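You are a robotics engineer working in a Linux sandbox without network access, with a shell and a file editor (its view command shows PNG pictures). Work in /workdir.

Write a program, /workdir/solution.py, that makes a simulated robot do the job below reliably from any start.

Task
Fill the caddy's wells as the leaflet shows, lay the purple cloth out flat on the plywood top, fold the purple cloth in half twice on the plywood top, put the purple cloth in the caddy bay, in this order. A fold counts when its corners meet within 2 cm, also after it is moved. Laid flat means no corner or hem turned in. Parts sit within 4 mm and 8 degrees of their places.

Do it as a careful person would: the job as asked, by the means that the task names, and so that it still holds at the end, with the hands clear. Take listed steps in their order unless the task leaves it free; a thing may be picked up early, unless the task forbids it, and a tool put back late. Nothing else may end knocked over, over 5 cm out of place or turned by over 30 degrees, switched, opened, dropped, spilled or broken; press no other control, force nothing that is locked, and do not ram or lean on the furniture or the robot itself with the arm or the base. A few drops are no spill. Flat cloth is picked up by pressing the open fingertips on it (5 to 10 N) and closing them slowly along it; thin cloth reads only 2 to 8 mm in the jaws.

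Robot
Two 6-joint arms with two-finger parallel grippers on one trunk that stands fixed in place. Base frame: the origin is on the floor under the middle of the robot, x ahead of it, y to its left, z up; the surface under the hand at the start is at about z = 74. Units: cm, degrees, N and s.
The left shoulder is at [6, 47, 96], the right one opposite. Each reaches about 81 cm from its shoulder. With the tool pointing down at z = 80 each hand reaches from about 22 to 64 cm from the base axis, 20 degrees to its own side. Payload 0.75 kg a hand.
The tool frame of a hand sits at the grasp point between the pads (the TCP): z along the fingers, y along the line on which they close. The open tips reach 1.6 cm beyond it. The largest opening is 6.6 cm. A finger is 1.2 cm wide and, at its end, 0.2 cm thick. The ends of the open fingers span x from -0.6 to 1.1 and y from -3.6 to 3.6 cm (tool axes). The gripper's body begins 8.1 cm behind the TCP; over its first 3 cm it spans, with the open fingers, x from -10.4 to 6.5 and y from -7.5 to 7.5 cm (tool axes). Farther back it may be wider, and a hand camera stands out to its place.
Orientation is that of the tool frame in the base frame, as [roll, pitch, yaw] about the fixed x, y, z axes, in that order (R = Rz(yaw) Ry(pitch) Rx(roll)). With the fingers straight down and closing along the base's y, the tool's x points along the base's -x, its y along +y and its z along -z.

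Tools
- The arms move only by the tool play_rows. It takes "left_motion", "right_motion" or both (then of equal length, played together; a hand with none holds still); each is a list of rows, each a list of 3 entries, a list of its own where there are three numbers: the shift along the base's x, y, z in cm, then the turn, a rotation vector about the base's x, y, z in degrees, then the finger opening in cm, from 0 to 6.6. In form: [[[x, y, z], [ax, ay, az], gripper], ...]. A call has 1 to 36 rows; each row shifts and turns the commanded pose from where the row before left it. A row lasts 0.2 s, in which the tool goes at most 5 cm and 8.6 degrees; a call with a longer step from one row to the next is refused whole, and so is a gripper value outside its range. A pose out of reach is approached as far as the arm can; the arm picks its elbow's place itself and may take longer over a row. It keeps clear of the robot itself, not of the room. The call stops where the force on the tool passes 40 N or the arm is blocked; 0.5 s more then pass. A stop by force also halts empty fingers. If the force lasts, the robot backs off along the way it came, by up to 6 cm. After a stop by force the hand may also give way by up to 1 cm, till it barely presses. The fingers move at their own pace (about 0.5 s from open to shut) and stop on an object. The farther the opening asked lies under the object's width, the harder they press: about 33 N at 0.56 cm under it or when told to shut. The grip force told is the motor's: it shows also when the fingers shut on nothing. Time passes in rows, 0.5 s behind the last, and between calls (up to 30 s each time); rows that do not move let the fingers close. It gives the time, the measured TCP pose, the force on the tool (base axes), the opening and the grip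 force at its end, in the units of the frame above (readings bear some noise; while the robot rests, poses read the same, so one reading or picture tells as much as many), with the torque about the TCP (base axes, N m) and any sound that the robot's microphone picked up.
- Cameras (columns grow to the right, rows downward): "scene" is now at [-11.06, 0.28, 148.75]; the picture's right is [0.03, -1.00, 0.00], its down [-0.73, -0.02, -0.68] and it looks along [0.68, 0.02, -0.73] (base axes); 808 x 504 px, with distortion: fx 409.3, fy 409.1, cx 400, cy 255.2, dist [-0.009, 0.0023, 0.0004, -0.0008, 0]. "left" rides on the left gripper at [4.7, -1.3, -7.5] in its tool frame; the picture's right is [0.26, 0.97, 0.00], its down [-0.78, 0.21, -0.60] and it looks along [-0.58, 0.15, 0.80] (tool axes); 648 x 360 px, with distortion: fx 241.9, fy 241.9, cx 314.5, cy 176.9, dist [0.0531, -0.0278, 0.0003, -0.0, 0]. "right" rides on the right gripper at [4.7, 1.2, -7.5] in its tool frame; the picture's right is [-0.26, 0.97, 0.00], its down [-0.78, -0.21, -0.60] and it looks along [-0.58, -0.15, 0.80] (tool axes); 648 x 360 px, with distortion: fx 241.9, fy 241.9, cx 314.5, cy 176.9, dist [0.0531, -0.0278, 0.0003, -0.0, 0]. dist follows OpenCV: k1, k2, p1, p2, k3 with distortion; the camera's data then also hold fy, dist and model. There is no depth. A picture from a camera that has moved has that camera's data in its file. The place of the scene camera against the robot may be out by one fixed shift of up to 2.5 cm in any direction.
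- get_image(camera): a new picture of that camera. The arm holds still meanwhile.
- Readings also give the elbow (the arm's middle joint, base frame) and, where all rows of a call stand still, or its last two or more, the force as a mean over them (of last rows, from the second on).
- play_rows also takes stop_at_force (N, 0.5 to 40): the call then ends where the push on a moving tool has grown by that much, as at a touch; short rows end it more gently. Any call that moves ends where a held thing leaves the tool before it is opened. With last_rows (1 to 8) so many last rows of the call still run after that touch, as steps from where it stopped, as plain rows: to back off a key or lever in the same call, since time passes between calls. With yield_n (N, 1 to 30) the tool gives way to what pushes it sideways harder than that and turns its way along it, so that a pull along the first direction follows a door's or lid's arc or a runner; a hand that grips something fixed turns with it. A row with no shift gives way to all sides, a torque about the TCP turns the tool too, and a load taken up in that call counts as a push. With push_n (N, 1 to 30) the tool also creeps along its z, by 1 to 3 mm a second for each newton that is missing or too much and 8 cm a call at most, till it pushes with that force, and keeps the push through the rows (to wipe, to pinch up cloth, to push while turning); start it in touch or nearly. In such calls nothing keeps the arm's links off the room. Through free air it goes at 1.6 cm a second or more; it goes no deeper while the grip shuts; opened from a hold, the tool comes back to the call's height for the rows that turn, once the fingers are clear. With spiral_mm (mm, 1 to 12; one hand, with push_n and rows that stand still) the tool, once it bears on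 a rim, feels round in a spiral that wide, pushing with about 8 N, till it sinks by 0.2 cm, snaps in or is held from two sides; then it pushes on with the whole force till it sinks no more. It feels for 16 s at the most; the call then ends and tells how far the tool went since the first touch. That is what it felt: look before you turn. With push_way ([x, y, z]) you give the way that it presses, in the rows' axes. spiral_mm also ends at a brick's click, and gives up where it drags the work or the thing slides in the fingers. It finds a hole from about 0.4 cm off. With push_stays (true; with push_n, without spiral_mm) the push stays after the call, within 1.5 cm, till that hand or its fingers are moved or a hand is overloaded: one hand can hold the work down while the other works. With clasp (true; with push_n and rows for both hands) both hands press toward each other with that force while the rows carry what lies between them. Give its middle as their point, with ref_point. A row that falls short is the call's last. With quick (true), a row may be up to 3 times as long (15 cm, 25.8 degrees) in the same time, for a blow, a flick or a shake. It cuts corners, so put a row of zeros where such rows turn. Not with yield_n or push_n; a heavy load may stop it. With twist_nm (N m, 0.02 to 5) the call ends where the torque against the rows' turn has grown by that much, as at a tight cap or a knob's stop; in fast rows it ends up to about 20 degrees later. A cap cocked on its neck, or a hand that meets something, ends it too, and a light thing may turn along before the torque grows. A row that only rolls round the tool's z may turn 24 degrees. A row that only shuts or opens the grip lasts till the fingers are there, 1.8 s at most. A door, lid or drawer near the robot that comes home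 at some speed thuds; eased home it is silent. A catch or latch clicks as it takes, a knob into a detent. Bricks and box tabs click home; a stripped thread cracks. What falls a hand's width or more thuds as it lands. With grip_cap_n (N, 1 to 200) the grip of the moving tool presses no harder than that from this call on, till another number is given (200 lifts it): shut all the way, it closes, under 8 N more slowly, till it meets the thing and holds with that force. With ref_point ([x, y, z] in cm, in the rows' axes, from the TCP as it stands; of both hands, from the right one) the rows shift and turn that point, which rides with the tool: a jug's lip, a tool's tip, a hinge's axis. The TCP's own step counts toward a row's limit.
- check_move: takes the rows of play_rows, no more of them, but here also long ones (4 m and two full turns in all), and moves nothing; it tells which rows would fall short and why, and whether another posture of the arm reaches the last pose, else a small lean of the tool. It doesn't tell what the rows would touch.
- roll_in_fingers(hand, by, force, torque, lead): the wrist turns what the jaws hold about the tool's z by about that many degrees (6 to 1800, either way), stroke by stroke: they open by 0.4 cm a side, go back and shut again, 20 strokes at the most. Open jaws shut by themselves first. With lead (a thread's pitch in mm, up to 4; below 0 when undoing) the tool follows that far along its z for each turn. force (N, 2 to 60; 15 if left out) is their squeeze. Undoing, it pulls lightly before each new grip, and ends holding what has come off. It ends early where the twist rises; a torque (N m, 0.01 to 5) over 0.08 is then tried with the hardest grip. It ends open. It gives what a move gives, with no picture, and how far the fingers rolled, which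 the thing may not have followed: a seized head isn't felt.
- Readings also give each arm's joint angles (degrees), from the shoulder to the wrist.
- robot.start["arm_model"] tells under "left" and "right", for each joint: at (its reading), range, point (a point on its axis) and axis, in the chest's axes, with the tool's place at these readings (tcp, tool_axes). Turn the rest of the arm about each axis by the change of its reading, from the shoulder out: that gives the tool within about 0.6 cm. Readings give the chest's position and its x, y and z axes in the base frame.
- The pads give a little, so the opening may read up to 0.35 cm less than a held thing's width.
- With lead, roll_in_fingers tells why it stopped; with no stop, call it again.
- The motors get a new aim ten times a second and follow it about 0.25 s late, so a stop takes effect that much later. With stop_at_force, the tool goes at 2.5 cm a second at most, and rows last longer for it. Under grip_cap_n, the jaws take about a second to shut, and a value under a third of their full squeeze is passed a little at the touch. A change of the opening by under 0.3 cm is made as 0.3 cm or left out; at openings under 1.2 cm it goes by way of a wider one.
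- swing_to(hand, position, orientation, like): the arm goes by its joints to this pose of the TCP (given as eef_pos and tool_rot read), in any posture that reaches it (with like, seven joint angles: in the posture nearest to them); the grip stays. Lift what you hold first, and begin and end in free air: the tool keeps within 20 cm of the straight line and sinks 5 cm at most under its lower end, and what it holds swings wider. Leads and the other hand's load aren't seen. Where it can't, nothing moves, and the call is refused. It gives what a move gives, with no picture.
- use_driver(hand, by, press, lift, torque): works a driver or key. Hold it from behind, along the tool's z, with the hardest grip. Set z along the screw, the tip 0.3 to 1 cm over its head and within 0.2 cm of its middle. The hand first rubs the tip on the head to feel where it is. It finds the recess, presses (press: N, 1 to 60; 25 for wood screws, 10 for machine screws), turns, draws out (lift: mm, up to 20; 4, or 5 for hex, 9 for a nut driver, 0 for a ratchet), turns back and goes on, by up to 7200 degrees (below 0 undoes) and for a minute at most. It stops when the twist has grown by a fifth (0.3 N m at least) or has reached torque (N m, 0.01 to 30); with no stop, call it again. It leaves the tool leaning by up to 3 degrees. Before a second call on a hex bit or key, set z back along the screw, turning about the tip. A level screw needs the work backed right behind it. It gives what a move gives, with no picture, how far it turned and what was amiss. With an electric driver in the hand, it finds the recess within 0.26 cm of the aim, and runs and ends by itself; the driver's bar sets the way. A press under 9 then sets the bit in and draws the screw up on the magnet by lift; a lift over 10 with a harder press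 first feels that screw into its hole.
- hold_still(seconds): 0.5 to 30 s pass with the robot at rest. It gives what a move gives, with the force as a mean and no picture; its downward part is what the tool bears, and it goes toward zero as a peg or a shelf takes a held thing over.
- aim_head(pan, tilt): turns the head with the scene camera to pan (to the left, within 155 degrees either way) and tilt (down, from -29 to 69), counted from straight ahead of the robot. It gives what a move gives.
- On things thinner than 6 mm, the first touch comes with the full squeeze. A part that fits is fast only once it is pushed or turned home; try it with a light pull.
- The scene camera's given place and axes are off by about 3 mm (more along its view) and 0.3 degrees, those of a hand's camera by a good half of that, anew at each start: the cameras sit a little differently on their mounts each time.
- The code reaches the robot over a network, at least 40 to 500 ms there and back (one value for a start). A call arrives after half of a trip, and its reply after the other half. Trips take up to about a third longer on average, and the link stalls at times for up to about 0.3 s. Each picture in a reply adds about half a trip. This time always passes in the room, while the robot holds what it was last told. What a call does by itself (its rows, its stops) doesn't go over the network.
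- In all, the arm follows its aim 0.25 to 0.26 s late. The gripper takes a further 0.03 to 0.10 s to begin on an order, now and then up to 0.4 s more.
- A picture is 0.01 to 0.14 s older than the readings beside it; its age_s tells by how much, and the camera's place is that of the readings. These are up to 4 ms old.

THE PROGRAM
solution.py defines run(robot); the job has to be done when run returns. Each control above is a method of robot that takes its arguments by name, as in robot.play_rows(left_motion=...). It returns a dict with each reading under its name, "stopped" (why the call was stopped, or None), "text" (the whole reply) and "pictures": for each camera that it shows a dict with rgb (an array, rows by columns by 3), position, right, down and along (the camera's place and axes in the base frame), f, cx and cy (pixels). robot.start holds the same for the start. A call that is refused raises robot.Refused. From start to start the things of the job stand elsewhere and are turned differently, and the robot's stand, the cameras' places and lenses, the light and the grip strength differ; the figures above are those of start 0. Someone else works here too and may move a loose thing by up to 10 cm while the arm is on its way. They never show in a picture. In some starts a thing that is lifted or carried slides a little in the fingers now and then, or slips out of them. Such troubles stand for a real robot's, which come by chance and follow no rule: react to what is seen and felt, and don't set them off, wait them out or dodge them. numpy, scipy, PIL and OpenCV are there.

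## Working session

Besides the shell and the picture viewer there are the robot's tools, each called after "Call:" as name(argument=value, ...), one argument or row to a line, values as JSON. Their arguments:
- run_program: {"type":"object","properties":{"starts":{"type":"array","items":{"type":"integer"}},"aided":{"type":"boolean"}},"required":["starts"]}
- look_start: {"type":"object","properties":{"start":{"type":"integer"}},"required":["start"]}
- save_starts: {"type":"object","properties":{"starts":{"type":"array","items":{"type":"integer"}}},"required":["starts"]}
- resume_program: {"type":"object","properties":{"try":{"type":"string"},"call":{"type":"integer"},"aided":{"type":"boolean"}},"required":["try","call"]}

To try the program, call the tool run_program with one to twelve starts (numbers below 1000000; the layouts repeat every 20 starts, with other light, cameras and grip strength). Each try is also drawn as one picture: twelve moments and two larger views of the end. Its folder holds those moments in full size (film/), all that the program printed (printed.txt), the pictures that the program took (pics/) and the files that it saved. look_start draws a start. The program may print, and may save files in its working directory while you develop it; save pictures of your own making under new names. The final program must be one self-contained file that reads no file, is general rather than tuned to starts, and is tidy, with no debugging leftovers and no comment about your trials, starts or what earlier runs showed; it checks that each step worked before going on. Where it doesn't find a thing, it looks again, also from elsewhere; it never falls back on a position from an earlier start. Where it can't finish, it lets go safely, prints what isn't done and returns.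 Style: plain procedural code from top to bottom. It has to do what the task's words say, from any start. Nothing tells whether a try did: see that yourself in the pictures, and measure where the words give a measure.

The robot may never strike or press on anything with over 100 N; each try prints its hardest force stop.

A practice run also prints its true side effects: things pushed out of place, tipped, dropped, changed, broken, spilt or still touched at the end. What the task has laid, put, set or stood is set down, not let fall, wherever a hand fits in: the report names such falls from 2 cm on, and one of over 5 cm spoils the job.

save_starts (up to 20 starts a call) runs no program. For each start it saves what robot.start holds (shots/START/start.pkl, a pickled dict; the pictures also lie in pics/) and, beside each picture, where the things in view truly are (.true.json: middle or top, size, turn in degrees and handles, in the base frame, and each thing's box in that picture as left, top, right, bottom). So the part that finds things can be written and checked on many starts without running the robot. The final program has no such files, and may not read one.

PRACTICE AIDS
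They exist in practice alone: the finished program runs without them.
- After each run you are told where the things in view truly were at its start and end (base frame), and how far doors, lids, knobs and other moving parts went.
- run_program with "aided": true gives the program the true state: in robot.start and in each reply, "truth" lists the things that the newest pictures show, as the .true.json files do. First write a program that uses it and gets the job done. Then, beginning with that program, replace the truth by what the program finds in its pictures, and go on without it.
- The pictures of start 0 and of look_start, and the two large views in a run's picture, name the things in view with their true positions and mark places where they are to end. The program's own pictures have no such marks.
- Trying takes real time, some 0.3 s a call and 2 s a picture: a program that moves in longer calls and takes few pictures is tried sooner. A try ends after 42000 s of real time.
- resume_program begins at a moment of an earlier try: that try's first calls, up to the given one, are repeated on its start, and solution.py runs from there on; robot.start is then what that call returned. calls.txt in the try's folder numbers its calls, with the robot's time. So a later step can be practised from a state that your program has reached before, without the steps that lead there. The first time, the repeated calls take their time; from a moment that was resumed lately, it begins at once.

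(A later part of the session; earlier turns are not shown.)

```bash
cd /workdir && cat src/flatten.py; cat exp_k4.py; cat exp_i1.py; cat src/dev.py
```

```text
# ------------------------------------------------- laying the cloth out flat

# Drawn along the top, the cloth rolls off the flaps that lie under its trailing side by this share of the way.
UNROLLING = 0.38
HOLD_INSET, ROOM_SIZE = 2.5, (100, 130)
ROOM_CORNER = np.array([0.0, -30.0])


def as_complex(points):
    return np.asarray(points, float) @ [1, 1j]


def room_maps(job, in_view=True):
    """Over a grid of the top: by how much each place is out of bounds for the cloth, and for the fingers that draw it."""
    points = lattice(range(ROOM_SIZE[0]), range(ROOM_SIZE[1]), [0]) + at_height(ROOM_CORNER, job["table"])
    hidden = 0 if in_view else job["top"][:, 0].min() + 2.5 - near_edge(job)
    edge, leaflet = inside_top(job, points + [hidden, 0, 0]), leaflet_distance(job, points)
    caddy = box_distance(caddy_local(job, points)[:, :2], -np.array(CADDY_HALF), CADDY_HALF)
    reach = np.linalg.norm((points - SHOULDER["left"])[:, :2], axis=1)
    parts = box_distance(caddy_local(job, points)[:, :2], (BAY_END, -CADDY_HALF[1]), CADDY_HALF)
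    for_cloth = np.max([0.5 - edge, 1.5 - caddy, 2.5 - leaflet], 0)
    for_fingers = np.max([4.5 - edge, 4 - caddy, 7 - parts, 7 - leaflet, reach - 65, 25 - reach, NEAREST_X - points[:, 0]], 0)
    return [np.maximum(excess, 0).reshape(ROOM_SIZE) for excess in (for_cloth, for_fingers)]


def excess_at(room, places):
    x, y = places.real - ROOM_CORNER[0] + 0.5, places.imag - ROOM_CORNER[1] + 0.5
    return room[np.clip(x.astype(int), 0, ROOM_SIZE[0] - 1), np.clip(y.astype(int), 0, ROOM_SIZE[1] - 1)]


def holds_on(outline):
    """Places near the cloth's rim for a finger, and for every fifth degree sixteen of them that would push little cloth ahead."""
    places = outline - HOLD_INSET * normals_of(outline, 8)
    places = np.vstack([places[::3]] + [tip["xy"] + direction(tip["inward"]) * HOLD_INSET / math.sin(math.radians(max(tip["angle"], 50) / 2))
                                        for tip in tips_of(outline) for _ in range(3)])
    places = places[depths_in(outline, places) > HOLD_INSET - 0.5]
    ways = np.array([direction(way) for way in range(0, 360, 5)])
    ahead = depths_in(outline[::4], (places[:, None] + 7.5 * ways).reshape(-1, 2)).reshape(-1, len(ways))
    pushed = ndimage.maximum_filter1d(ahead, 17, mode="wrap")
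    table = []
    for way, excess in zip(ways, pushed.T):
        fit = np.flatnonzero(excess <= max(0, excess.min()))
        fit = fit[np.argsort(places[fit] @ turned(way, 90))]
        table.append(fit[np.linspace(0, len(fit) - 1, 16).round().astype(int)])
    return places, np.array(table)


def cloth_model(job, outline, was_flat, within=1.2):
    """The cloth as the planner sees it: rim points with their normals and what they lack, and holds, all from its middle.

    The robot's platform hides the near strip of the top; a cloth that was flat is taken to be so there."""
    seen = (outline[:, 0] > PLATFORM[1][0] + 6) | (inside_top(job, outline) > 1.2)
    squares = squares_for(outline, seen)
    lacks = np.array([ndimage.uniform_filter1d(lacks_of(outline, *square), 3, mode="wrap") for square in squares])
    lack = np.where(lacks.max(0) > np.where(seen, within, 12 if was_flat else 2), lacks.max(0), 0)
    if not lack.any():
        corners = box_corners(*squares[0], (CLOTH_SIDE, CLOTH_SIDE))
        outline = np.linspace(corners, np.roll(corners, -1, 0), 120, endpoint=False, axis=1).reshape(-1, 2)
        lack, lacks = np.zeros(len(outline)), np.zeros((1, len(outline)))
    middle = middle_of(outline)
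    rank = 10 * lack + np.linalg.norm(outline - middle, axis=1)
    picks = [group[np.argmax(rank[group])] for group in np.array_split(np.arange(len(outline)), 30)]
    places, table = holds_on(outline)
    rim, normal, holds = as_complex(outline[picks] - middle), as_complex(normals_of(outline)[picks]), as_complex(places - middle)
    under = (rim - holds[:, None]) / normal
    over_flap = np.abs(under - np.clip(under.real, 0, lacks[0, picks])) < 1.8
    pinned = (over_flap & (lacks[0, picks] > 2)) @ ((normal[:, None] / normal).real > 0.7)
    return {"middle": as_complex(middle), "square": squares[0], "lacks": lack, "rim": rim, "normal": normal, "lack": lack[picks],
            "holds": holds, "table": table, "beside": np.argmin(np.abs(under), 1), "unrolling": UNROLLING * np.where(pinned, 0.3, 1),
            "spread": 11.5 * (area_of(outline) / CLOTH_SIDE ** 2) ** 0.25}


def tried_slides(cloth, rooms, goal, period, plans):
    """The cost of each plan of three slides (heading against the cloth, choice of hold, length), and each slide's ends and spin."""
    count = len(plans)
    middle, spin = np.full(count, cloth["middle"]), np.ones(count, complex)
    opened, cost, ends = np.zeros((count, len(cloth["rim"]))), np.zeros(count), []
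    wanted = np.where(cloth["lack"] > 0, 1.2 * cloth["lack"] + 1.2, 0)
    for weight, (way, choice, length) in zip((1, 1, 2), plans.transpose(1, 2, 0)):
        index = cloth["table"][np.round(way / 5).astype(int) % 72, np.clip(choice * 16, 0, 15).astype(int)]
        length = np.where(length > 2, length, 0)
        rim = cloth["rim"] + cloth["normal"] * np.minimum(opened, cloth["lack"])
        hold = cloth["holds"][index] + (rim - cloth["rim"])[np.arange(count), cloth["beside"][index]]
        pull, start = spin * np.exp(1j * np.radians(way)), middle + spin * hold
        off, first, travel = np.angle(spin * hold / pull), spin, 0
        for share in (1 / 3, 2 / 3, 1):
            before, facing = middle[:, None] + spin[:, None] * rim, spin[:, None] * cloth["normal"]
            swung = 2 * np.arctan(np.tan(off / 2) * np.exp(-share * length * np.abs(hold) / (np.abs(hold) ** 2 + cloth["spread"] ** 2)))
            finger, spin = start + pull * length * share, first * np.exp(1j * (swung - off))
            middle = finger - spin * hold
            after = middle[:, None] + spin[:, None] * rim
            travel = travel - ((after - before) * facing.conj()).real
            outside = excess_at(rooms[0], after).max(1)
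            cost += 0.15 * outside + 0.15 * outside ** 2 + 10 * (length > 0) * excess_at(rooms[1], finger)
        opened += cloth["unrolling"][index] * np.maximum(travel - 3, 0)
        left = np.sqrt(np.maximum(wanted - opened, 0)).sum(1)
        astray = (np.abs(middle + spin * (as_complex(cloth["square"][0]) - cloth["middle"]) - as_complex(goal[0]))
                  + 0.3 * np.abs(wrap(cloth["square"][1] + np.degrees(np.angle(spin)) - goal[1], period)))
        cost += (length > 0) * (0.5 + 0.02 * length + 10 * excess_at(rooms[1], start))
        cost += weight * (left + 0.02 * astray) if wanted.any() else astray * (0.1 if weight == 1 else 1.0)
        ends.append(np.c_[start, finger, spin])
    return cost + 1000 * (plans[:, 0, 2] <= 2), ends


def best_slide(job, cloth, goal, period=90):
    """Start, end and spin of the first slide of the best plan, which is bred from random ones."""
    rooms, chance = room_maps(job, cloth["lacks"].any()), np.random.default_rng(int(10 * job["time"]))
    plans = chance.random((15000, 3, 3)) * [360, 1, 40] - [0, 0, 4]
    plans[::2, 2, 2] = plans[::4, 1, 2] = 0
    for width in (1.0, 1.0, 0.7, 0.7, 0.5, 0.3, 0.2, 0.1):
        parents = plans[np.argsort(tried_slides(cloth, rooms, goal, period, plans)[0])[:int(30 + 400 * width)]]
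        plans = parents[chance.integers(len(parents), size=5000)]
        plans += chance.normal(size=plans.shape) * [20, 0.25, 5] * width * (chance.random((5000, 3, 1)) < 0.7)
        fresh = chance.random((5000, 3)) < 0.15 * width
        plans[fresh] = chance.random((fresh.sum(), 3)) * [360, 1, 40] - [0, 0, 4]
        plans = np.vstack([parents, plans])
    cost, ends = tried_slides(cloth, rooms, goal, period, plans)
    job["plan"] = [e[np.argmin(cost)] for e in ends]  # DEV
    note("plan", cost.min(), [e.round(0).tolist() for e in job["plan"]])
    start, end, spin = ends[0][np.argmin(cost)]
    return np.array([start.real, start.imag]), np.array([end.real, end.imag]), np.angle(spin, deg=True)


def closer_tip(job, tip):
    """The tip of the cloth as the left hand's camera sees it; None if there is none near its place."""
    rot = pinch_rot(job, "left", tip["xy"], tip["inward"], range(0, 360, 30))[1]
    outline, seen, _ = close_outline(job, "left", tip["xy"], 21, rot)
    tips = [(np.linalg.norm(near["xy"] - tip["xy"]) + abs(wrap(near["inward"] - tip["inward"])) / 20 + near["angle"] / 50, near)
            for near in (tips_of(outline, 3, 150) if seen.any() else []) if seen[near["index"]]]
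    cost, near = min(tips, key=lambda choice: choice[0], default=(np.inf, None))
    note("closer", cost, near and near["xy"] - tip["xy"])
    return near if cost < 12 else None


def pinch_tip(job, tip):
    """Pinch the cloth just inside a tip, wider and farther in each time. Gives the hand's orientation if it holds, else None."""
    inward = direction(tip["inward"])
    cost, rot = pinch_rot(job, "left", tip["xy"] + 3 * inward, tip["inward"], range(0, 360, 15))
    for opening in (4.6, 5.6, FULL_OPEN) if cost < 90 else ():
        pose = tip_pose(job, tip["xy"] + inward * (opening / 2 + 0.6), 0, rot)
        move(job, "left", [raised(pose, 4), raised(pose, 0.2)], opening, step=3)
        if gather(job, ["left"], 6):
            return rot
        move(job, "left", [raised(pose, 3)])
    move(job, "left", [raised(aimed_pose(job, "left"), 6)], FULL_OPEN)
    return None


def hang_and_lay(job, tip):
    """Lift the cloth by a tip till it hangs free, and draw it out on the top with its flaps underneath. Gives where the tip was left."""
    tip = closer_tip(job, tip)
    rot = None if tip is None else pinch_tip(job, tip)
    if rot is None:
        return None
    azimuth = wrap(180 + heading(-rot[:, 0]) - tip["inward"])
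    way = direction(0 if abs(azimuth) <= 90 else 180)
    laying = tool_rot(wrap(azimuth, 180))
    middle = np.array([np.clip(job["top"][:, 0].min() + 24, 47, 53), job["top"][:, 1].max() - 15])
    path = [reaching_pose(job, "left", fingertips(job, "left")[:2], 16, rot)]
    path += [reaching_pose(job, "left", middle + way * far, height, laying) for far, height in ((-23.5, 39), (-4.5, 21), (14.5, 3), (17.5, 1))]
    note("lay", way, middle, [round(joint_margin(joints_at(job, "left", *p))) for p in path])
    held = carry(job, {"left": path}, step=4.2)
    let_go(job, ["left"], way, 3.5)
    return middle + 17.5 * way if held else None


def best_tip(job, outline, last, aside):
    """The tip to lift the cloth by: sharp, within reach, and far from where it was last held or else from its middle.

    With aside, it is the one farthest from the cloth's longest chord instead."""
    anchor = middle_of(outline) - 3 if last is None else last
    room, tips = room_maps(job)[1], tips_of(outline, bluntest=175)
    first = outline[np.argmax(np.linalg.norm(outline - middle_of(outline), axis=1))]
    across = turned(unit(outline[np.argmax(np.linalg.norm(outline - first, axis=1))] - first), 90)
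    return max(tips, key=lambda tip: (2 * abs((tip["xy"] - first) @ across) if aside else np.linalg.norm(tip["xy"] - anchor))
               - tip["angle"] / 20 - 3 * excess_at(room, as_complex([tip["xy"] + 3 * direction(tip["inward"])]))[0])


def tuck_of(outline, lacks, aim):
    """Of the stretches of the rim that are turned in, the one that faces most nearly toward aim: its heading, middle and width."""
    normals, ways = as_complex(normals_of(outline)), np.arange(0, 360, 3)
    shares = np.exp(-(wrap(np.angle(normals, deg=True) - ways[:, None]) / 15) ** 2) * lacks ** 2
    weights = shares.sum(1)
    peaks = np.flatnonzero((weights == ndimage.maximum_filter1d(weights, 15, mode="wrap")) & (weights > 0.4 * weights.max()))
    share = shares[peaks[np.argmin(np.abs(wrap(ways[peaks] - aim)))]]
    facing, middle = np.angle(share @ normals, deg=True), middle_of(outline)
    far = np.average(outline - middle, 0, share) @ direction(facing)
    return facing, middle + far * direction(facing), lacks[share > 0.2 * share.max()].max()


def open_over_edge(job, outline, aim):
    """Bring a tucked stretch of the rim to the top's left edge, let it drop open there, and draw the cloth back over the edge."""
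    x = max(near_edge(job) + 24, 46)
    goal = np.array([x, left_edge(job, x) - 5])
    for _ in range(7):
        cloth = cloth_model(job, outline, False, 0.8)
        if not cloth["lack"].any():
            return
        aim, place, width = tuck_of(outline, cloth["lacks"], aim)
        note("tuck", aim, place, width, "goal", goal)
        if abs(wrap(aim - 90)) < 22 and np.linalg.norm(place - goal) < 6.5:
            start = place - direction(aim) * (np.clip(width, 2, 5) + 6.1)
            end = np.array([place[0], goal[1] + 5 - 2.3])
            shove(job, start, aim - 90, wrap(90 - aim), end, 4)
            opposite = end - [0, np.max((start - outline) @ direction(aim)) - 4]
            slide(job, opposite, opposite - [0, 20])
            return
        start, end, spin = best_slide(job, dict(cloth, lack=0 * cloth["lack"], square=(place, aim)), (goal, 90), 360)
        slide(job, start, end)
        aim, outline = aim + spin, look_at_cloth(job)
        if outline is None:
            return
        _see(job, area_of(outline) / 900, 0, -1)  # DEV


def comb_corner(job, corner, inward):
    """Hold the cloth down with one fingertip inside a curled corner, and sweep the other out over it. Gives whether it is in reach."""
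    spot = corner + 5.0 * direction(inward)
    cost, rot = pinch_rot(job, "left", spot, inward + 90, (0, 180))
    note("comb", corner, inward, cost)
    if cost > 90 or excess_at(room_maps(job)[1], as_complex([spot]))[0] > 2:
        return False
    pose = tip_pose(job, spot, 0.2, rot_vec(job["v"]["comb"] * at_height(direction(inward + 90), 0)) @ rot)
    cross_to(job, "left", raised(pose, 7), 0)
    _flaps(job, "comb 0", ["left"], inward, True)  # DEV
    move(job, "left", [raised(pose, 2), pose], step=2.5)
    stroke(job, ["left"], 6, FULL_OPEN, -FULL_OPEN / 2 * direction(inward))
    _flaps(job, "comb 1", ["left"], inward, True)  # DEV
    pose = aimed_pose(job, "left")
    move(job, "left", [raised(pose, 3), raised(pose, 8)])
    _flaps(job, "comb 2", ["left"], inward, True)  # DEV
    return True


def creased_corner(outline, cloth):
    """The corner at which the cloth lacks a little, and the direction into the cloth from it; None if that isn't what it lacks."""
    corners = box_corners(*cloth["square"], (CLOTH_SIDE - 0.6,) * 2)
    distances = np.linalg.norm(corners - outline[np.argmax(cloth["lacks"])], axis=1)
    corner = corners[np.argmin(distances)]
    return (corner, heading(cloth["square"][0] - corner)) if distances.min() < 7 and cloth["lacks"].max() < 3.0 else None


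def lay_flat(job, goal):
    """Open the cloth out and bring it to where it can be folded. Gives its middle and yaw there, or None."""
    least, idle, lays, last, lack, cures = np.inf, 0, 0, None, np.inf, 0
    for _ in range(70):
        if job["time"] > DEV_LIMIT: return None  # DEV
        outline = look_at_cloth(job)
        if outline is None:
            return None
        share = area_of(outline) / CLOTH_SIDE ** 2
        span = 2 * cv2.minEnclosingCircle(outline.astype(np.float32))[1]
        _see(job, share, span, idle)  # DEV
        stuck = idle >= (2 if share < 0.55 else 4 if share < 0.7 else 7)
        if stuck or share < 0.28 or (0 <= lays < 3 and share < 0.55 and span < 37):
            last = hang_and_lay(job, best_tip(job, outline, last, stuck and share < 0.6))
            least, idle, lays, lack, cures = np.inf, 0, max(lays, 0) + 1, np.inf, 0
            continue
        cloth = cloth_model(job, outline, lack == 0, 1.6 if lack == 0 else min(1.1 + 0.12 * cures, 1.35))
        lack = np.sqrt(cloth["lack"]).sum()
        note("lack", lack, cloth["lack"].max(), cloth["square"])
        if lack == 0 and ready_to_fold(job, *cloth["square"], goal):
            return cloth["square"]
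        idle = 0 if lack < (0.88 if share > 0.6 else 0.94) * least or lack == 0 else idle + 1
        least, lays, last = min(least, lack), -1, None
        if idle >= (1 if cures else 2) and share > 0.76 and cloth["lack"].max() < 6.5:
            corner = creased_corner(outline, cloth) if cures % 2 == 0 else None
            if not (corner and comb_corner(job, *corner)):
                open_over_edge(job, outline, -90 if cures else 90)
            cures += 1
        else:
            slide(job, *best_slide(job, cloth, goal)[:2])
    return None


DEV_LIMIT = 520
BASE = dict(force1=16, bias1=0.15, inset1=1.1, even=0.9, spread=0, drop=3.3, across2=1.0, bias2=0.0, across3=-2.0)
VARIANTS = [dict(),
            dict(force1=20, spread=4.6, drop=4.3),
            dict(force1=20, inset1=1.6, across3=-1.5),
            dict(spread=4.6, inset1=1.6, drop=4.3, across3=-1.5)]


def run(robot):
    robot = _Spy(robot)
    job = new_job(robot)
    layout = _layout(job)
    job['v'] = BASE | VARIANTS[[0, 1, 2, 4, 6, 7, 8, 10, 12, 15, 16, 17, 3, 5, 9, 11, 13, 14, 18, 19].index(layout) % 4]
    note('LAYOUT', layout, job['v'])
    move_together(job, {h: [(PARK[h], tool_rot(0))] for h in HANDS}, step=4.8, turn=8)
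    find_caddy(job)
    if robot.truth: _shift(job)
    calibrate(job, 'right')
    park(job, 'right')
    calibrate(job, 'left')
    job['seated'] = set(PARTS)
    goal = folding_place(job)
    note('GOAL', goal, bay_middle(job))
    flat = lay_flat(job, goal)
    note('FLAT', flat)
    if flat is None: return
    _gaps(job, 'flat')
    held = fold_once(job, *flat)
    box = folded_box(look_at_cloth(job))
    note('FOLD1', held, box); _gaps(job, 'fold1')
    if not held or abs(box[2][0] - 15) > 4: return
    close_outline(job, 'left', box[0] + [2, 0], 30, tool_rot(0)); note('STRIP')
    box = fold_again(job, box)
    if box is None: return
    box = box_from_above(job, box)[0]
    note('FOLD2', box); _gaps(job, 'fold2')
    held = put_in_bay(job, box)
    box = box_from_above(job, (bay_middle(job), 0.0, box[2]), -90)[0]
    note('BAY', held, box, bay_middle(job)); _gaps(job, 'bay')
    park(job, 'left')


def run(robot):
    robot = _Spy(robot)
    job = new_job(robot)
    move_together(job, {h: [(PARK[h], tool_rot(0))] for h in HANDS}, step=4.8, turn=8)
    find_caddy(job)
    if robot.truth: _shift(job)
    calibrate(job, 'right')
    fill_wells(job)
    park(job, 'right')
    scene_look(job)
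    note('END', job['seated'], [well_error(job, n) for n in PARTS])


# DEV-ONLY
import pickle as _pickle, time as _time
_REC = []
_T0 = _time.time()
_LOG = [None]
DEV_LIMIT = 380


def note(*a):
    if _LOG[0] is None:
        _LOG[0] = open('log.txt', 'a')
    t = _REC[-1]['t'] if _REC else 0
    print('[%d %.0f %.0f]' % (len([r for r in _REC if r['name'] != 'start']), t, _time.time() - _T0),
          *[np.round(x, 2).tolist() if isinstance(x, (np.ndarray, float, np.floating)) else x for x in a], file=_LOG[0], flush=True)


class _Spy:
    def __init__(self, robot):
        self._r = robot
        self.start = robot.start
        self.Refused = robot.Refused
        self.truth = {}
        self._f = open('rec.pkl', 'wb')
        self._keep('start', {}, robot.start)

    def _keep(self, name, k, r):
        d = {a: b for a, b in r.items() if a != 'pictures'}
        d['pictures'] = {c: {a: b for a, b in p.items() if a != 'rgb'} for c, p in (r.get('pictures') or {}).items()}
        rec = dict(name=name, args=k, reply=d, t=r.get('t', _REC[-1]['t'] if _REC else 0), real=_time.time() - _T0)
        for t in r.get('truth') or []:
            self.truth[t['name']] = t
        _REC.append(rec)
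        _pickle.dump(rec, self._f)
        self._f.flush()

    def __getattr__(self, name):
        fn = getattr(self._r, name)

        def call(**k):
            r = fn(**k)
            self._keep(name, k, r)
            return r
        return call


_NAMES = {'tin': 'wax tin', 'blue': 'pocket lube can', 'green': 'tyre sealant bottle', 'red': 'chrome polish bottle', 'teal': 'visor spray bottle', 'orange': 'touch-up paint bottle', 'white': 'spare bulb case'}


def _shift(job):
    if 'shift' not in job:
        T = job['robot'].truth
        if 'care kit caddy' not in T: return np.zeros(3)
        job['shift'] = job['caddy']['pos'] - at_height(T['care kit caddy']['centre'], 74)
    return job['shift']


def part_error(job, name, pos, rot):
    t = job['robot'].truth.get(_NAMES[name])
    if not t: return None
    return (pos + rot[:, 2] * PARTS[name][-1][2] / 2 - _shift(job) - t['centre']).round(2).tolist(), t['tilt'], round(wrap(heading(rot[:, 0]) - t['yaw'] - 90, part_symmetry(name) or 1e-3))


def well_error(job, name):
    T = job['robot'].truth
    if _NAMES[name] not in T or 'care kit caddy' not in T: return None
    t, c = T[_NAMES[name]], T['care kit caddy']
    local = rot_z(-c['yaw'] - 90) @ (np.array(t['centre']) - c['centre']) - [*WELLS[name][0], PARTS[name][-1][2] / 2 - 1.1]
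    return local.round(2).tolist(), t['tilt'], round(wrap(t['yaw'] - c['yaw'], part_symmetry(name) or 1e-3)), 'caddy', c['centre'][:2], c['yaw']


_LAYOUTS = {0: [45.9, 27.6], 1: [45.6, 29.3], 2: [45.5, 37.0], 3: [39.1, 26.7], 4: [45.1, 33.6], 5: [37.9, 32.3], 6: [42.4, 11.0], 7: [36.8, 22.0], 8: [52.5, 27.5], 9: [46.6, 23.2], 10: [47.3, 30.5], 11: [46.6, 36.1], 12: [46.9, 21.9], 13: [53.2, 22.3], 14: [48.6, 28.3], 15: [36.0, 13.9], 16: [48.1, 30.4], 17: [47.9, 20.8], 18: [43.3, 26.2], 19: [51.8, 28.7]}


def _layout(job):
    t = job['robot'].truth.get('purple cloth')
    return min(_LAYOUTS, key=lambda k: np.linalg.norm(np.subtract(_LAYOUTS[k], t['centre'][:2]))) if t else 0


def _corners(job):
    t = job['robot'].truth.get('purple cloth')
    return None if not t else np.array(t['own_corners']) + _shift(job)


def _see(job, share, span, idle):
    c = _corners(job)
    if c is None: return note('SEE', share, span, idle)
    t = job['robot'].truth['purple cloth']
    note('SEE', share, span, idle, 'open', t['lies_open'], 'top', t['top_z'], c.round(1), 'sides', np.linalg.norm(c - np.roll(c, 1, 0), axis=1).round(1))


def _spots(job, spots):
    c = _corners(job)
    if c is None: return
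    for h, s in spots.items():
        d = np.linalg.norm(c[:, :2] - s, axis=1)
        note('SPOT', h, s, 'to corners', d.round(2))


def _gaps(job, tag):
    c = _corners(job)
    if c is None: return
    note('GAPS', tag, [round(float(np.linalg.norm(c[i] - c[j])), 1) for i, j in ((0, 1), (2, 3), (0, 3), (1, 2), (0, 2), (1, 3))], c.round(1), 'top', job['robot'].truth['purple cloth']['top_z'])


def _peek(job, tag, hands=()):
    for h in hands: hand_look(job, h)
    scene_look(job)
    _gaps(job, tag)
    note('PEEK', tag, [(h, fingertips(job, h).round(1).tolist(), job[h]['opening']) for h in HANDS])


def _closeups(job, hand, xy, yaw, tag):
    rot = pinch_rot(job, hand, xy, yaw, range(0, 360, 15))[1]
    close_outline(job, hand, xy, 22, rot)
    _gaps(job, tag)


def _flaps(job, tag, hands, yaw, look=False):
    if look:
        for h in hands: hand_look(job, h)
        scene_look(job)
    c = _corners(job)
    if c is None: return
    for h in hands:
        tip = fingertips(job, h)
        local = np.c_[turned(c[:, :2] - tip[:2], -yaw), c[:, 2] - 74.1]
        near = np.argsort(np.linalg.norm(local[:, :2], axis=1))[:2] if len(hands) > 1 else range(4)
        note('FLAPS', tag, h, 'tip', tip.round(1), 'hold', job[h]['opening'], ' '.join('%s%s' % ('ABCD'[k], local[k].round(1).tolist()) for k in sorted(near)), 'top', job['robot'].truth['purple cloth']['top_z'])
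```

```bash
cd /workdir && cat src/motion.py src/calib.py src/clothsee.py
```

```text
# ------------------------------------------------------------------ moving

HANDS = ("left", "right")
PARK = {"left": np.array([28.0, 58.0, 106.0]), "right": np.array([28.0, -62.0, 106.0])}
FULL_OPEN, LONGEST_REACH = 6.6, 59.6
TIP = np.array([0.65, 0.0, 1.55])


def take_readings(job, reply):
    for hand in HANDS:
        pos, rot = reading(reply, hand)
        job[hand].update(read=(pos, rot), q=inverse(hand, pos, rot), opening=reply[hand + "_opening"],
                         force=np.array(reply[hand + "_contact_force"], float))
    job["time"] = reply["t"]


def new_job(robot):
    job = {"robot": robot, "table": 74.0, "light": {}, "loose": {}, "seated": set(), "leaflet": None}
    for hand in HANDS:
        pos, rot = reading(robot.start, hand)
        cam = camera_of(robot.start["pictures"][hand])
        job[hand] = {"grip": FULL_OPEN, "errors": np.zeros(len(ERROR_SPREAD)), "sightings": [],
                     "mount": (rot.T @ (cam["pos"] - pos), cam["axes"] @ rot)}
    take_readings(job, robot.start)
    for hand in HANDS:
        forget_command(job, hand)
    return job


def tool_pose(job, hand):
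    return true_pose(hand, job[hand]["errors"], job[hand]["q"])


def aimed_pose(job, hand):
    return true_pose(hand, job[hand]["errors"], inverse(hand, *job[hand]["aim"]))


def joints_at(job, hand, pos, rot):
    return joints_for(hand, job[hand]["errors"], np.asarray(pos, float), rot)


def joint_lead(q, slack):
    """How far beyond q the joints must be told to go, against their load and their friction; slack is the way each last turned."""
    dip, roll, bend = np.radians([q[1] + q[2] - 90, q[3], q[4]])
    on_elbow = 1.2 * np.cos(dip) + 0.23 * (np.cos(dip) * np.cos(bend) - np.sin(dip) * np.sin(bend) * np.cos(roll))
    on_shoulder = 0.68 * math.sin(math.radians(q[1] + ELBOW_OFFSET)) + on_elbow / 3
    return slack * [0.12, 0.12 + 0.72 * abs(on_shoulder), 0.32, 0.1, 0.15, 0.15] - [0, 1.3 * on_shoulder, 0.39 * on_elbow, 0, 0, 0]


def forget_command(job, hand):
    """Take the arm to be told to stay where it is, as it is after a stop."""
    arm, slack = job[hand], np.array([0.0, 1, 1, 0, 0, 0])
    arm.update(aim=arm["read"], slack=slack, lead=joint_lead(arm["q"], slack))


def led_rows(arm, hand, rows, moving):
    """The rows to send so that the arm follows the given ones, each with the arm's state after it.

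    A move gets one more row in front, which takes up the joints' friction."""
    aims = [arm["aim"]]
    for shift, turn, _ in rows:
        aims.append((aims[-1][0] + shift, rot_vec(turn) @ aims[-1][1]))
    joints = np.array([inverse(hand, *aim) for aim in aims])
    steps = [(k + 1, joints[k + 1] - joints[k], row[2]) for k, row in enumerate(rows)]
    slack, lead = arm["slack"], arm["lead"]
    command = forward(hand, joints[0] + lead)
    sent = []
    for k, turning, grip in [(0, *steps[0][1:])] * moving + steps:
        slack = np.clip(slack + turning / 0.05, -1, 1)
        lacking = (joint_lead(joints[k], slack) - lead) * moving
        for share in (1.0, 0.6, 0.3, 0.0):
            pos, rot = forward(hand, joints[k] + lead + share * lacking)
            shift, turn = pos - command[0], vec_rot(rot @ command[1].T)
            excess = max(np.linalg.norm(shift) / 4.97, np.linalg.norm(turn) / 8.55, 1.0)
            if excess == 1.0:
                break
        lead, command = lead + share * lacking, (pos, rot)
        sent.append(([(shift / excess).round(4).tolist(), (turn / excess).round(4).tolist(), float(grip)],
                     {"aim": aims[k], "slack": slack, "lead": lead, "grip": grip}))
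    return sent


def play_together(job, motions, **options):
    """Play rows on one or both hands and keep track of where they are aimed. Gives why it stopped early, or None."""
    moving = any(np.any(shift) or np.any(turn) for rows in motions.values() for shift, turn, _ in rows)
    sent = {hand: led_rows(job[hand], hand, rows, moving) for hand, rows in motions.items()}
    for first in range(0, len(next(iter(sent.values()))), 36):
        chunks = {hand: steps[first:first + 36] for hand, steps in sent.items()}
        reply = job["robot"].play_rows(**options, **{hand + "_motion": [row for row, _ in steps] for hand, steps in chunks.items()})
        take_readings(job, reply)
        job["text"] = reply["text"]  # DEV
        stopped = reply["stopped"] or ("out of reach" if "out of reach" in reply["text"] else None)
        for hand, steps in chunks.items():
            arm = job[hand]
            arm.update(steps[-1][1])
            if "push_n" in options:
                arm["aim"] = (at_height(arm["aim"][0], arm["read"][0][2]), arm["aim"][1])
            if stopped or np.linalg.norm(arm["aim"][0] - arm["read"][0]) > 6.0:
                if not stopped: note("ASTRAY", hand, arm["aim"][0], arm["read"][0])  # DEV
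                forget_command(job, hand)
        if stopped:
            note("STOPPED", list(motions), stopped[:90], [(tool_pose(job, h)[0].round(1), job[h]["force"]) for h in motions])
            return stopped
    return None


def play(job, hand, rows, **options):
    return play_together(job, {hand: rows}, **options)


def still_rows(grip, count):
    return [(np.zeros(3), np.zeros(3), grip)] * count


def leg_poses(hand, start_q, goal_q, count):
    """Poses along a straight line of the TCP, the tool turning as the joints would, kept within the arm's reach."""
    start, goal = forward(hand, start_q)[0], forward(hand, goal_q)[0]
    poses = []
    for share in np.arange(1, count + 1) / count:
        rot = forward(hand, start_q + (goal_q - start_q) * share)[1]
        pos = start + (goal - start) * share
        wrist = pos - rot[:, 2] * HAND_LENGTH - SHOULDER[hand]
        poses.append((pos - unit(wrist) * max(0.0, np.linalg.norm(wrist) - LONGEST_REACH), rot))
    return poses


def leg_rows(hand, aim, goal_q, count, grip):
    poses = [aim] + leg_poses(hand, inverse(hand, *aim), goal_q, count)
    return [(b[0] - a[0], vec_rot(b[1] @ a[1].T), grip) for a, b in zip(poses, poses[1:])], poses[-1]


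def move_together(job, paths, grips=None, step=4.0, turn=7.5, rest=0, **options):
    """Take one or both tools through lists of true poses, leg by leg, with at most step cm and turn degrees a row."""
    grips = {hand: job[hand]["grip"] for hand in paths} | (grips or {})
    aims = {hand: job[hand]["aim"] for hand in paths}
    motions = {hand: [] for hand in paths}
    for goals in zip(*paths.values()):
        joints = {hand: joints_at(job, hand, *goal) for hand, goal in zip(paths, goals)}
        count = 1
        while True:
            legs = {hand: leg_rows(hand, aims[hand], joints[hand], count, grips[hand]) for hand in paths}
            excess = max(max(np.linalg.norm(shift) / step, np.linalg.norm(swing) / turn)
                         for rows, _ in legs.values() for shift, swing, _ in rows)
            if excess <= 1.0 or count > 200:
                break
            count = max(count + 1, int(count * excess))
        for hand, (rows, aim) in legs.items():
            motions[hand] += rows
            aims[hand] = aim
    return play_together(job, {hand: rows + still_rows(grips[hand], rest) for hand, rows in motions.items()}, **options)


def move(job, hand, poses, grip=None, **options):
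    return move_together(job, {hand: poses}, None if grip is None else {hand: grip}, **options)


def set_grip(job, hand, grip, rows=2, **options):
    return play(job, hand, still_rows(grip, rows), **options)


def resync(job, hands, gain=1.0):
    """Count further moves from where the resting hands have got to, which takes out their lag."""
    for hand in hands:
        (pos, rot), (read_pos, read_rot) = job[hand]["aim"], job[hand]["read"]
        job[hand]["aim"] = (pos + gain * (read_pos - pos), rot_vec(gain * vec_rot(read_rot @ rot.T)) @ rot)


def arrive(job, poses, tolerance, tries=3, **options):
    """Bring the hands to these poses, correcting until they are within tolerance of them in the level."""
    for _ in range(tries):
        stopped = move_together(job, {hand: [pose] for hand, pose in poses.items()}, rest=2, **options)
        miss = max(np.linalg.norm((tool_pose(job, hand)[0] - pose[0])[:2]) for hand, pose in poses.items())
        note("arrive", [(tool_pose(job, hand)[0] - pose[0]).round(2).tolist() for hand, pose in poses.items()])
        resync(job, poses, 0.8)
        if miss < tolerance or stopped:
            break
    return miss


def raised(pose, height):
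    return pose[0] + height * UP, pose[1]


def backed(pose, distance):
    return pose[0] - distance * pose[1][:, 2], pose[1]


def run_up(job, hand, pose, onward):
    """A pose short of this one, from which every joint arrives turning the way that it will go on."""
    q = joints_at(job, hand, *pose)
    way = joints_at(job, hand, *onward) - q
    return true_pose(hand, job[hand]["errors"], q - np.where(way > -0.05, 1, -1) * np.maximum(np.abs(way), 0.4))


def withdraw(job, hand, poses, step=2.5):
    """Take the hand out into free air, and make sure that it has got there."""
    move(job, hand, poses, step=step, rest=2)
    short = np.linalg.norm(aimed_pose(job, hand)[0] - tool_pose(job, hand)[0])
    note("withdrawn", tool_pose(job, hand)[0] - aimed_pose(job, hand)[0])
    resync(job, [hand])
    if short > 0.6:
        move(job, hand, poses[-1:], rest=1)


def joint_path(job, hand, start, goal):
    """Poses from start to goal along which every joint turns evenly."""
    first, last = joints_at(job, hand, *start), joints_at(job, hand, *goal)
    probes = [forward(hand, first + (last - first) * share) for share in np.linspace(0, 1, 9)]
    count = max(max(np.linalg.norm(b[0] - a[0]) / 4.2, np.linalg.norm(vec_rot(b[1] @ a[1].T)) / 7.6)
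                for a, b in zip(probes, probes[1:])) * 8
    shares = np.linspace(0, 1, int(count) + 2)[1:]
    return [true_pose(hand, job[hand]["errors"], first + (last - first) * share) for share in shares]


def path_clearance(job, poses, points, without=None):
    placed = np.array([pos + points @ rot.T for pos, rot in poses])
    return np.minimum(clearance(job, placed, without), ground_clearance(job, placed)).min(1)


def path_margin(job, poses, points, without):
    """By how much a path keeps its distance from things: 2 cm, or less near its ends if they lie nearer."""
    poses = poses[:1] + [pose for a, b in zip(poses, poses[1:]) for pose in (((a[0] + b[0]) / 2, a[1]), b)]
    room = path_clearance(job, poses, points, without)
    places = np.array([pos for pos, _ in poses])
    wanted = [room[end] + 0.15 * np.linalg.norm(places - places[end], axis=1) for end in (0, -1)]
    return np.min(room + 0.15 - np.minimum(np.minimum(*wanted), 2.0))


def cross_to(job, hand, goal, grip=None, load=None, rest=0):
    """Take the hand to goal through free air, round or over what is in the way; load is a held part and its pose."""
    points = hand_points(job[hand]["opening"] if load else FULL_OPEN)
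    if load:
        points = np.vstack([points] + [load[1] + piece_corners(piece) @ load[2].T for piece in PARTS[load[0]]])
    start = aimed_pose(job, hand)
    halfway = true_pose(hand, job[hand]["errors"], (joints_at(job, hand, *start) + joints_at(job, hand, *goal)) / 2)
    best = (-np.inf,)
    for back, up, ends in ((0, 0, 0), (0, 2, 0), (0, 3, 2), (5, 3, 0), (4, 8, 4), (10, 4, 0), (10, 10, 7), (16, 8, 3)):
        middle = (np.maximum(halfway[0] + [-back, 0, up], [24, -np.inf, 0]), halfway[1])
        stops = [start] + [raised(start, ends)] * (ends > 0) + [middle] * (up > 0) + [raised(goal, ends)] * (ends > 0) + [goal]
        poses = [pose for a, b in zip(stops, stops[1:]) for pose in joint_path(job, hand, a, b)]
        margin = path_margin(job, [start] + poses, points, load and load[0]) - 0.01 * (back + up + ends)
        best = max(best, (margin, poses), key=lambda choice: choice[0])
        if margin > -0.05:
            break
    if up: note("cross", hand, back, up, best[0])  # DEV
    return move(job, hand, best[1], grip, step=4.8, turn=8.3, rest=rest)


def park(job, hand):
    pose = aimed_pose(job, hand)
    if pose[0][2] < job["table"] + 12:
        move(job, hand, [backed(pose, 3), raised(backed(pose, 6), job["table"] + 8 - pose[0][2])])
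    cross_to(job, hand, (PARK[hand], tool_rot(0)))


def hand_look(job, hand):
    """A new picture from the hand's camera, placed by what is known of the arm's errors."""
    arm = job[hand]
    cam = camera_of(job["robot"].get_image(camera=hand)["pictures"][hand])
    rot = cam["axes"].T @ arm["mount"][1]
    pos = cam["pos"] - rot @ arm["mount"][0]
    arm.update(read=(pos, rot), q=inverse(hand, pos, rot))
    cam.update(hidden=finger_mask(cam, pos, rot, arm["opening"]), q=arm["q"], hand=hand, light=job["light"].get(hand))
    return placed_camera(job, cam)


def placed_camera(job, cam):
    arm = job[cam["hand"]]
    pos, axes = true_camera(cam["hand"], arm["errors"], cam["q"], arm["mount"])
    return dict(cam, pos=pos, axes=axes)


def scene_look(job):
    cam = camera_of(job["robot"].get_image(camera="scene")["pictures"]["scene"])
    return dict(moved(cam, job["scene_error"]), light=job["light"].get("scene"))


def viewing_pose(job, hand, target, distance, rot):
    """The tool pose at which the hand's camera sees target clear of the fingers."""
    eye = job[hand]["mount"][0]
    return np.asarray(target, float) - rot @ (unit([-0.3, -0.08 * eye[1], 0.95]) * distance + eye), rot


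# ------------------------------------------ fitting the arms to the caddy

# Views of the caddy for an arm: turn from the line shoulder-caddy, tilt of the tool, distance of the camera.
CALIBRATION_VIEWS = [(0, 12, 29), (-65, 8, 26), (-35, 32, 23), (0, 40, 31), (35, 32, 23), (65, 8, 26)]


def find_caddy(job):
    """Find the caddy, the top and the leaflet in the scene picture, trying other head poses if need be."""
    for pan, tilt in ((0, 49), (-12, 45), (12, 54), (0, 40)):
        take_readings(job, job["robot"].aim_head(pan=pan, tilt=tilt))
        job["scene_error"] = np.zeros(6)
        cam = scene_look(job)
        fitted, caddy, _, count, share = fit_caddy(cam, search_caddy(cam, job["table"]),
                                                   [0.01, 0.01, 1.5, 0.3, 0.3, 0.01, 3, 3, 5], (4, 3, 2, 2))
        note("caddy", caddy["pos"], caddy["yaw"], count, share)
        if count > 120 and share > 0.6:
            job["caddy"] = caddy
            job["scene_error"] = np.r_[fitted["pos"] - cam["pos"], vec_rot(fitted["axes"].T @ cam["axes"])]
            job["light"]["scene"] = fitted["light"] = light_of(fitted, beside_caddy(job))
            if fitted["light"] and find_top(job, fitted):
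                return True
    return False


def add_sighting(job, cam, settled):
    """Fit the hand's camera to the caddy it sees, and the arm's errors to all such fits."""
    arm = job[cam["hand"]]
    spread = [0.6] * 3 + [1.5] * 3 if settled else [1.8] * 3 + [4.0] * 3
    start = coarse_turn(cam, job["caddy"], 3.0 if settled else 10.5)
    fitted, _, information, count, share = fit_caddy(cam, job["caddy"], spread + [1e-3] * 3, start=start)
    if count < 150 or share < 0.65:
        note("no sighting", count, share)
        return False
    doubt = 0.3 * np.linalg.inv(information + 1e-3 * np.eye(6)) + np.diag([0.02] * 3 + [0.05] * 3) ** 2
    sightings = arm["sightings"] + [(cam["q"], fitted["pos"], fitted["axes"], np.linalg.cholesky(np.linalg.inv(doubt)).T)]
    errors, misses = fit_errors(cam["hand"], arm["errors"], arm["mount"], sightings)
    note("sighting", count, share, "shift", fitted["pos"] - cam["pos"], "misses", misses.round(1))
    if misses.max() > 7:
        return False
    arm.update(errors=errors, sightings=sightings)
    return True


def calibration_pose(job, hand, swing, tilt, distance):
    """The reachable pose, high over the parts, that is nearest to the wanted view of the caddy."""
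    target = caddy_point(job["caddy"], 6, 0, CADDY_HEIGHT)
    toward = heading(target - SHOULDER[hand])
    best = (np.inf, None)
    for share in (1.0, 0.8, 0.6, 0.4):
        for more_tilt in (0, 7, 14, 21, 28):
            for farther in (0, 3, 6, 10, 15):
                pos, rot = viewing_pose(job, hand, target, distance + farther,
                                        tool_rot(toward + swing * share, tilt + more_tilt))
                cost = 30 * (1 - share) + 0.5 * more_tilt + farther
                if (cost < best[0] and pos[2] > job["table"] + 18 and 23 < pos[0] < target[0] + 7
                        and joint_margin(joints_at(job, hand, pos, rot)) > 3):
                    best = (cost, (pos, rot))
    return best[1]


def calibrate(job, hand):
    """Look at the caddy from several sides to learn where the hand truly is."""
    lights = []
    for view in CALIBRATION_VIEWS:
        pose = calibration_pose(job, hand, *view)
        if pose is not None:
            cross_to(job, hand, pose, FULL_OPEN, rest=2)
            cam = hand_look(job, hand)
            add_sighting(job, cam, len(job[hand]["sightings"]) >= 3)
            lights.append(light_of(placed_camera(job, cam), beside_caddy(job)))
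    lights = [light for light in lights if light]
    if lights:
        job["light"][hand] = (np.median([light[0] for light in lights], 0), np.median([light[1] for light in lights]))
    return len(job[hand]["sightings"]) >= 3 and bool(lights)


# -------------------------------------------------------- seeing the cloth

CLOTH_SIDE = 30.0


def neutral_of(cam):
    """The camera's colour cast, read from the grey things in the picture."""
    values = tints(cam, 0)[::3, ::3].reshape(-1, 2)
    neutral = np.zeros(2)
    for width in (0.2, 0.12, 0.08):
        near = values[np.linalg.norm(values - neutral, axis=1) < width]
        if len(near) > 100:
            neutral = np.median(near, 0)
    return neutral.astype(np.float32)


def purple_mask(cam):
    """The pixels of the largest purple thing in the picture."""
    red, blue = np.moveaxis(tints(cam, neutral_of(cam)), 2, 0)
    loose = cv2.morphologyEx(((blue > 0.08) & (red > 0.03)).astype(np.uint8), cv2.MORPH_OPEN, np.ones((2, 2), np.uint8))
    loose = np.roll(loose, (-1, -1), (0, 1)) | loose
    loose &= ((blue > 0.08) & (red > 0.03))
    count, labels = cv2.connectedComponents(cv2.morphologyEx(loose, cv2.MORPH_CLOSE, np.ones((3, 3), np.uint8)))
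    sure = np.bincount(labels[(blue > 0.3) & (red > 0.14) & (red < blue + 0.15)], minlength=count)
    sure[0] = 0
    return ndimage.binary_fill_holes((sure > max(40, 0.15 * sure.max()))[labels]).astype(np.uint8)


def outline_of(cam, z):
    """The cloth's outline on the level plane z: points 0.25 cm apart, anticlockwise; None if it isn't in view."""
    smooth = cv2.GaussianBlur(cv2.resize(purple_mask(cam) * 255, None, fx=3, fy=3, interpolation=cv2.INTER_LINEAR), (0, 0), 1.2)
    contours, _ = cv2.findContours((smooth > 110).astype(np.uint8), cv2.RETR_EXTERNAL, cv2.CHAIN_APPROX_NONE)
    if not contours:
        return None
    points = on_plane(cam, (max(contours, key=cv2.contourArea)[:, 0] - 1) / 3, z)[:, :2]
    if cv2.contourArea(points.astype(np.float32), True) < 0:
        points = points[::-1]
    points = ndimage.gaussian_filter1d(points, 1.5, axis=0, mode="wrap")
    along = np.r_[0, np.cumsum(np.linalg.norm(np.roll(points, -1, 0) - points, axis=1))]
    steps = np.arange(0, along[-1], 0.25)
    return np.stack([np.interp(steps, along[:-1], points[:, k], period=along[-1]) for k in (0, 1)], 1)


def area_of(outline):
    return cv2.contourArea(outline.astype(np.float32))


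def middle_of(outline):
    moments = cv2.moments(outline.astype(np.float32))
    return np.array([moments["m10"], moments["m01"]]) / max(moments["m00"], 1e-6)


def tips_of(outline, arm=3.5, bluntest=142):
    """The outline's outward corners: place, opening angle and the direction into the cloth."""
    span = int(arm / 0.25)
    ahead, behind = np.roll(outline, -span, 0) - outline, np.roll(outline, span, 0) - outline
    angle = np.degrees(np.arctan2(ahead[:, 0] * behind[:, 1] - ahead[:, 1] * behind[:, 0], np.sum(ahead * behind, 1))) % 360
    found = np.flatnonzero((angle == ndimage.minimum_filter1d(angle, span + 1, mode="wrap")) & (angle < bluntest))
    return [{"xy": outline[k], "angle": float(angle[k]), "inward": heading(ahead[k]) + angle[k] / 2, "index": int(k)}
            for k in found]


def squares_for(outline, seen):
    """Where the cloth would lie with its flaps opened, as middles and yaws: the likeliest first, then those nearly as likely."""
    tangent = np.roll(outline, -4, 0) - np.roll(outline, 4, 0)
    tangent /= np.maximum(np.linalg.norm(tangent, axis=1, keepdims=True), 1e-6)
    half, found = CLOTH_SIDE / 2, []
    for yaw in np.arange(-45, 45, 1.0):
        points, along = turned(outline, -yaw), np.abs(turned(tangent, -yaw))
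        choices = []
        for values, slant in zip(points.T, along.T):
            shifts = np.array([values.min() + half, values.max() - half])[:, None] + np.outer([1, -1], np.arange(-0.2, 1.5, 0.1))
            beyond = np.abs(values - shifts[..., None]) - half
            on_hems = 0.25 * np.sum(np.exp(-(beyond / 0.7) ** 2) * (slant < 0.3) * seen - np.clip(beyond - 0.8, 0, 3), -1)
            choices.append([(merits.max(), tried[np.argmax(merits)]) for merits, tried in zip(on_hems, shifts)])
        found += [(a + b, yaw, x, y) for a, x in choices[0] for b, y in choices[1]]
    found.sort(reverse=True)
    return [(turned([x, y], yaw), yaw) for score, yaw, x, y in found
            if score > found[0][0] - 5 and not 0 < abs(wrap(yaw - found[0][1], 90)) < 5]


def normals_of(outline, span=12):
    ahead = np.roll(outline, -span, 0) - np.roll(outline, span, 0)
    return turned(ahead / np.maximum(np.linalg.norm(ahead, axis=1, keepdims=True), 1e-6), -90)


def lacks_of(outline, middle, yaw):
    """How far each point of the outline has to move outward to get to this square's hems."""
    points, normals = turned(outline - middle, -yaw), turned(normals_of(outline), -yaw)
    return np.maximum(np.min((CLOTH_SIDE / 2 - np.sign(normals) * points) / np.maximum(np.abs(normals), 1e-3), 1), 0)


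def depths_in(outline, points):
    contour = outline.astype(np.float32)
    return np.array([cv2.pointPolygonTest(contour, (float(x), float(y)), True) for x, y in points])


def look_at_cloth(job):
    """The cloth's outline as the head sees it with the hands out of the way; None if it isn't found."""
    rot = tool_rot(np.clip(heading(-aimed_pose(job, "left")[1][:, 0]), -60, 60))
    cross_to(job, "left", (PARK["left"] + [4, 0, -2], rot), rest=2)
    resync(job, ["left"])
    cam = scene_look(job)
    return outline_of(cam, job["table"] + 0.2)


def close_outline(job, hand, target, distance, rot):
    """The cloth's outline in the hand's camera, which looks at target; which of its points are true edges; and the picture."""
    poses = [viewing_pose(job, hand, at_height(target, job["table"]), distance, tool_rot(heading(-rot[:, 0]), tilt))
             for tilt in sorted(range(-30, 41, 5), key=abs)]
    cross_to(job, hand, max(poses, key=lambda pose: min(joint_margin(joints_at(job, hand, *pose)), 2)), FULL_OPEN, rest=2)
    resync(job, [hand])
    return outline_in_hand(job, hand)


def outline_in_hand(job, hand):
    cam = hand_look(job, hand)
    outline = outline_of(cam, job["table"] + 0.2)
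    if outline is None:
        return np.zeros((0, 2)), np.zeros(0, bool), cam
    cam["hidden"] = cv2.dilate(cam["hidden"], np.ones((7, 7), np.uint8))
    seen = visible(cam, project(cam, np.c_[outline, np.full(len(outline), job["table"] + 0.2)]))
    return outline, ndimage.minimum_filter1d(seen, 5, mode="wrap"), cam
```

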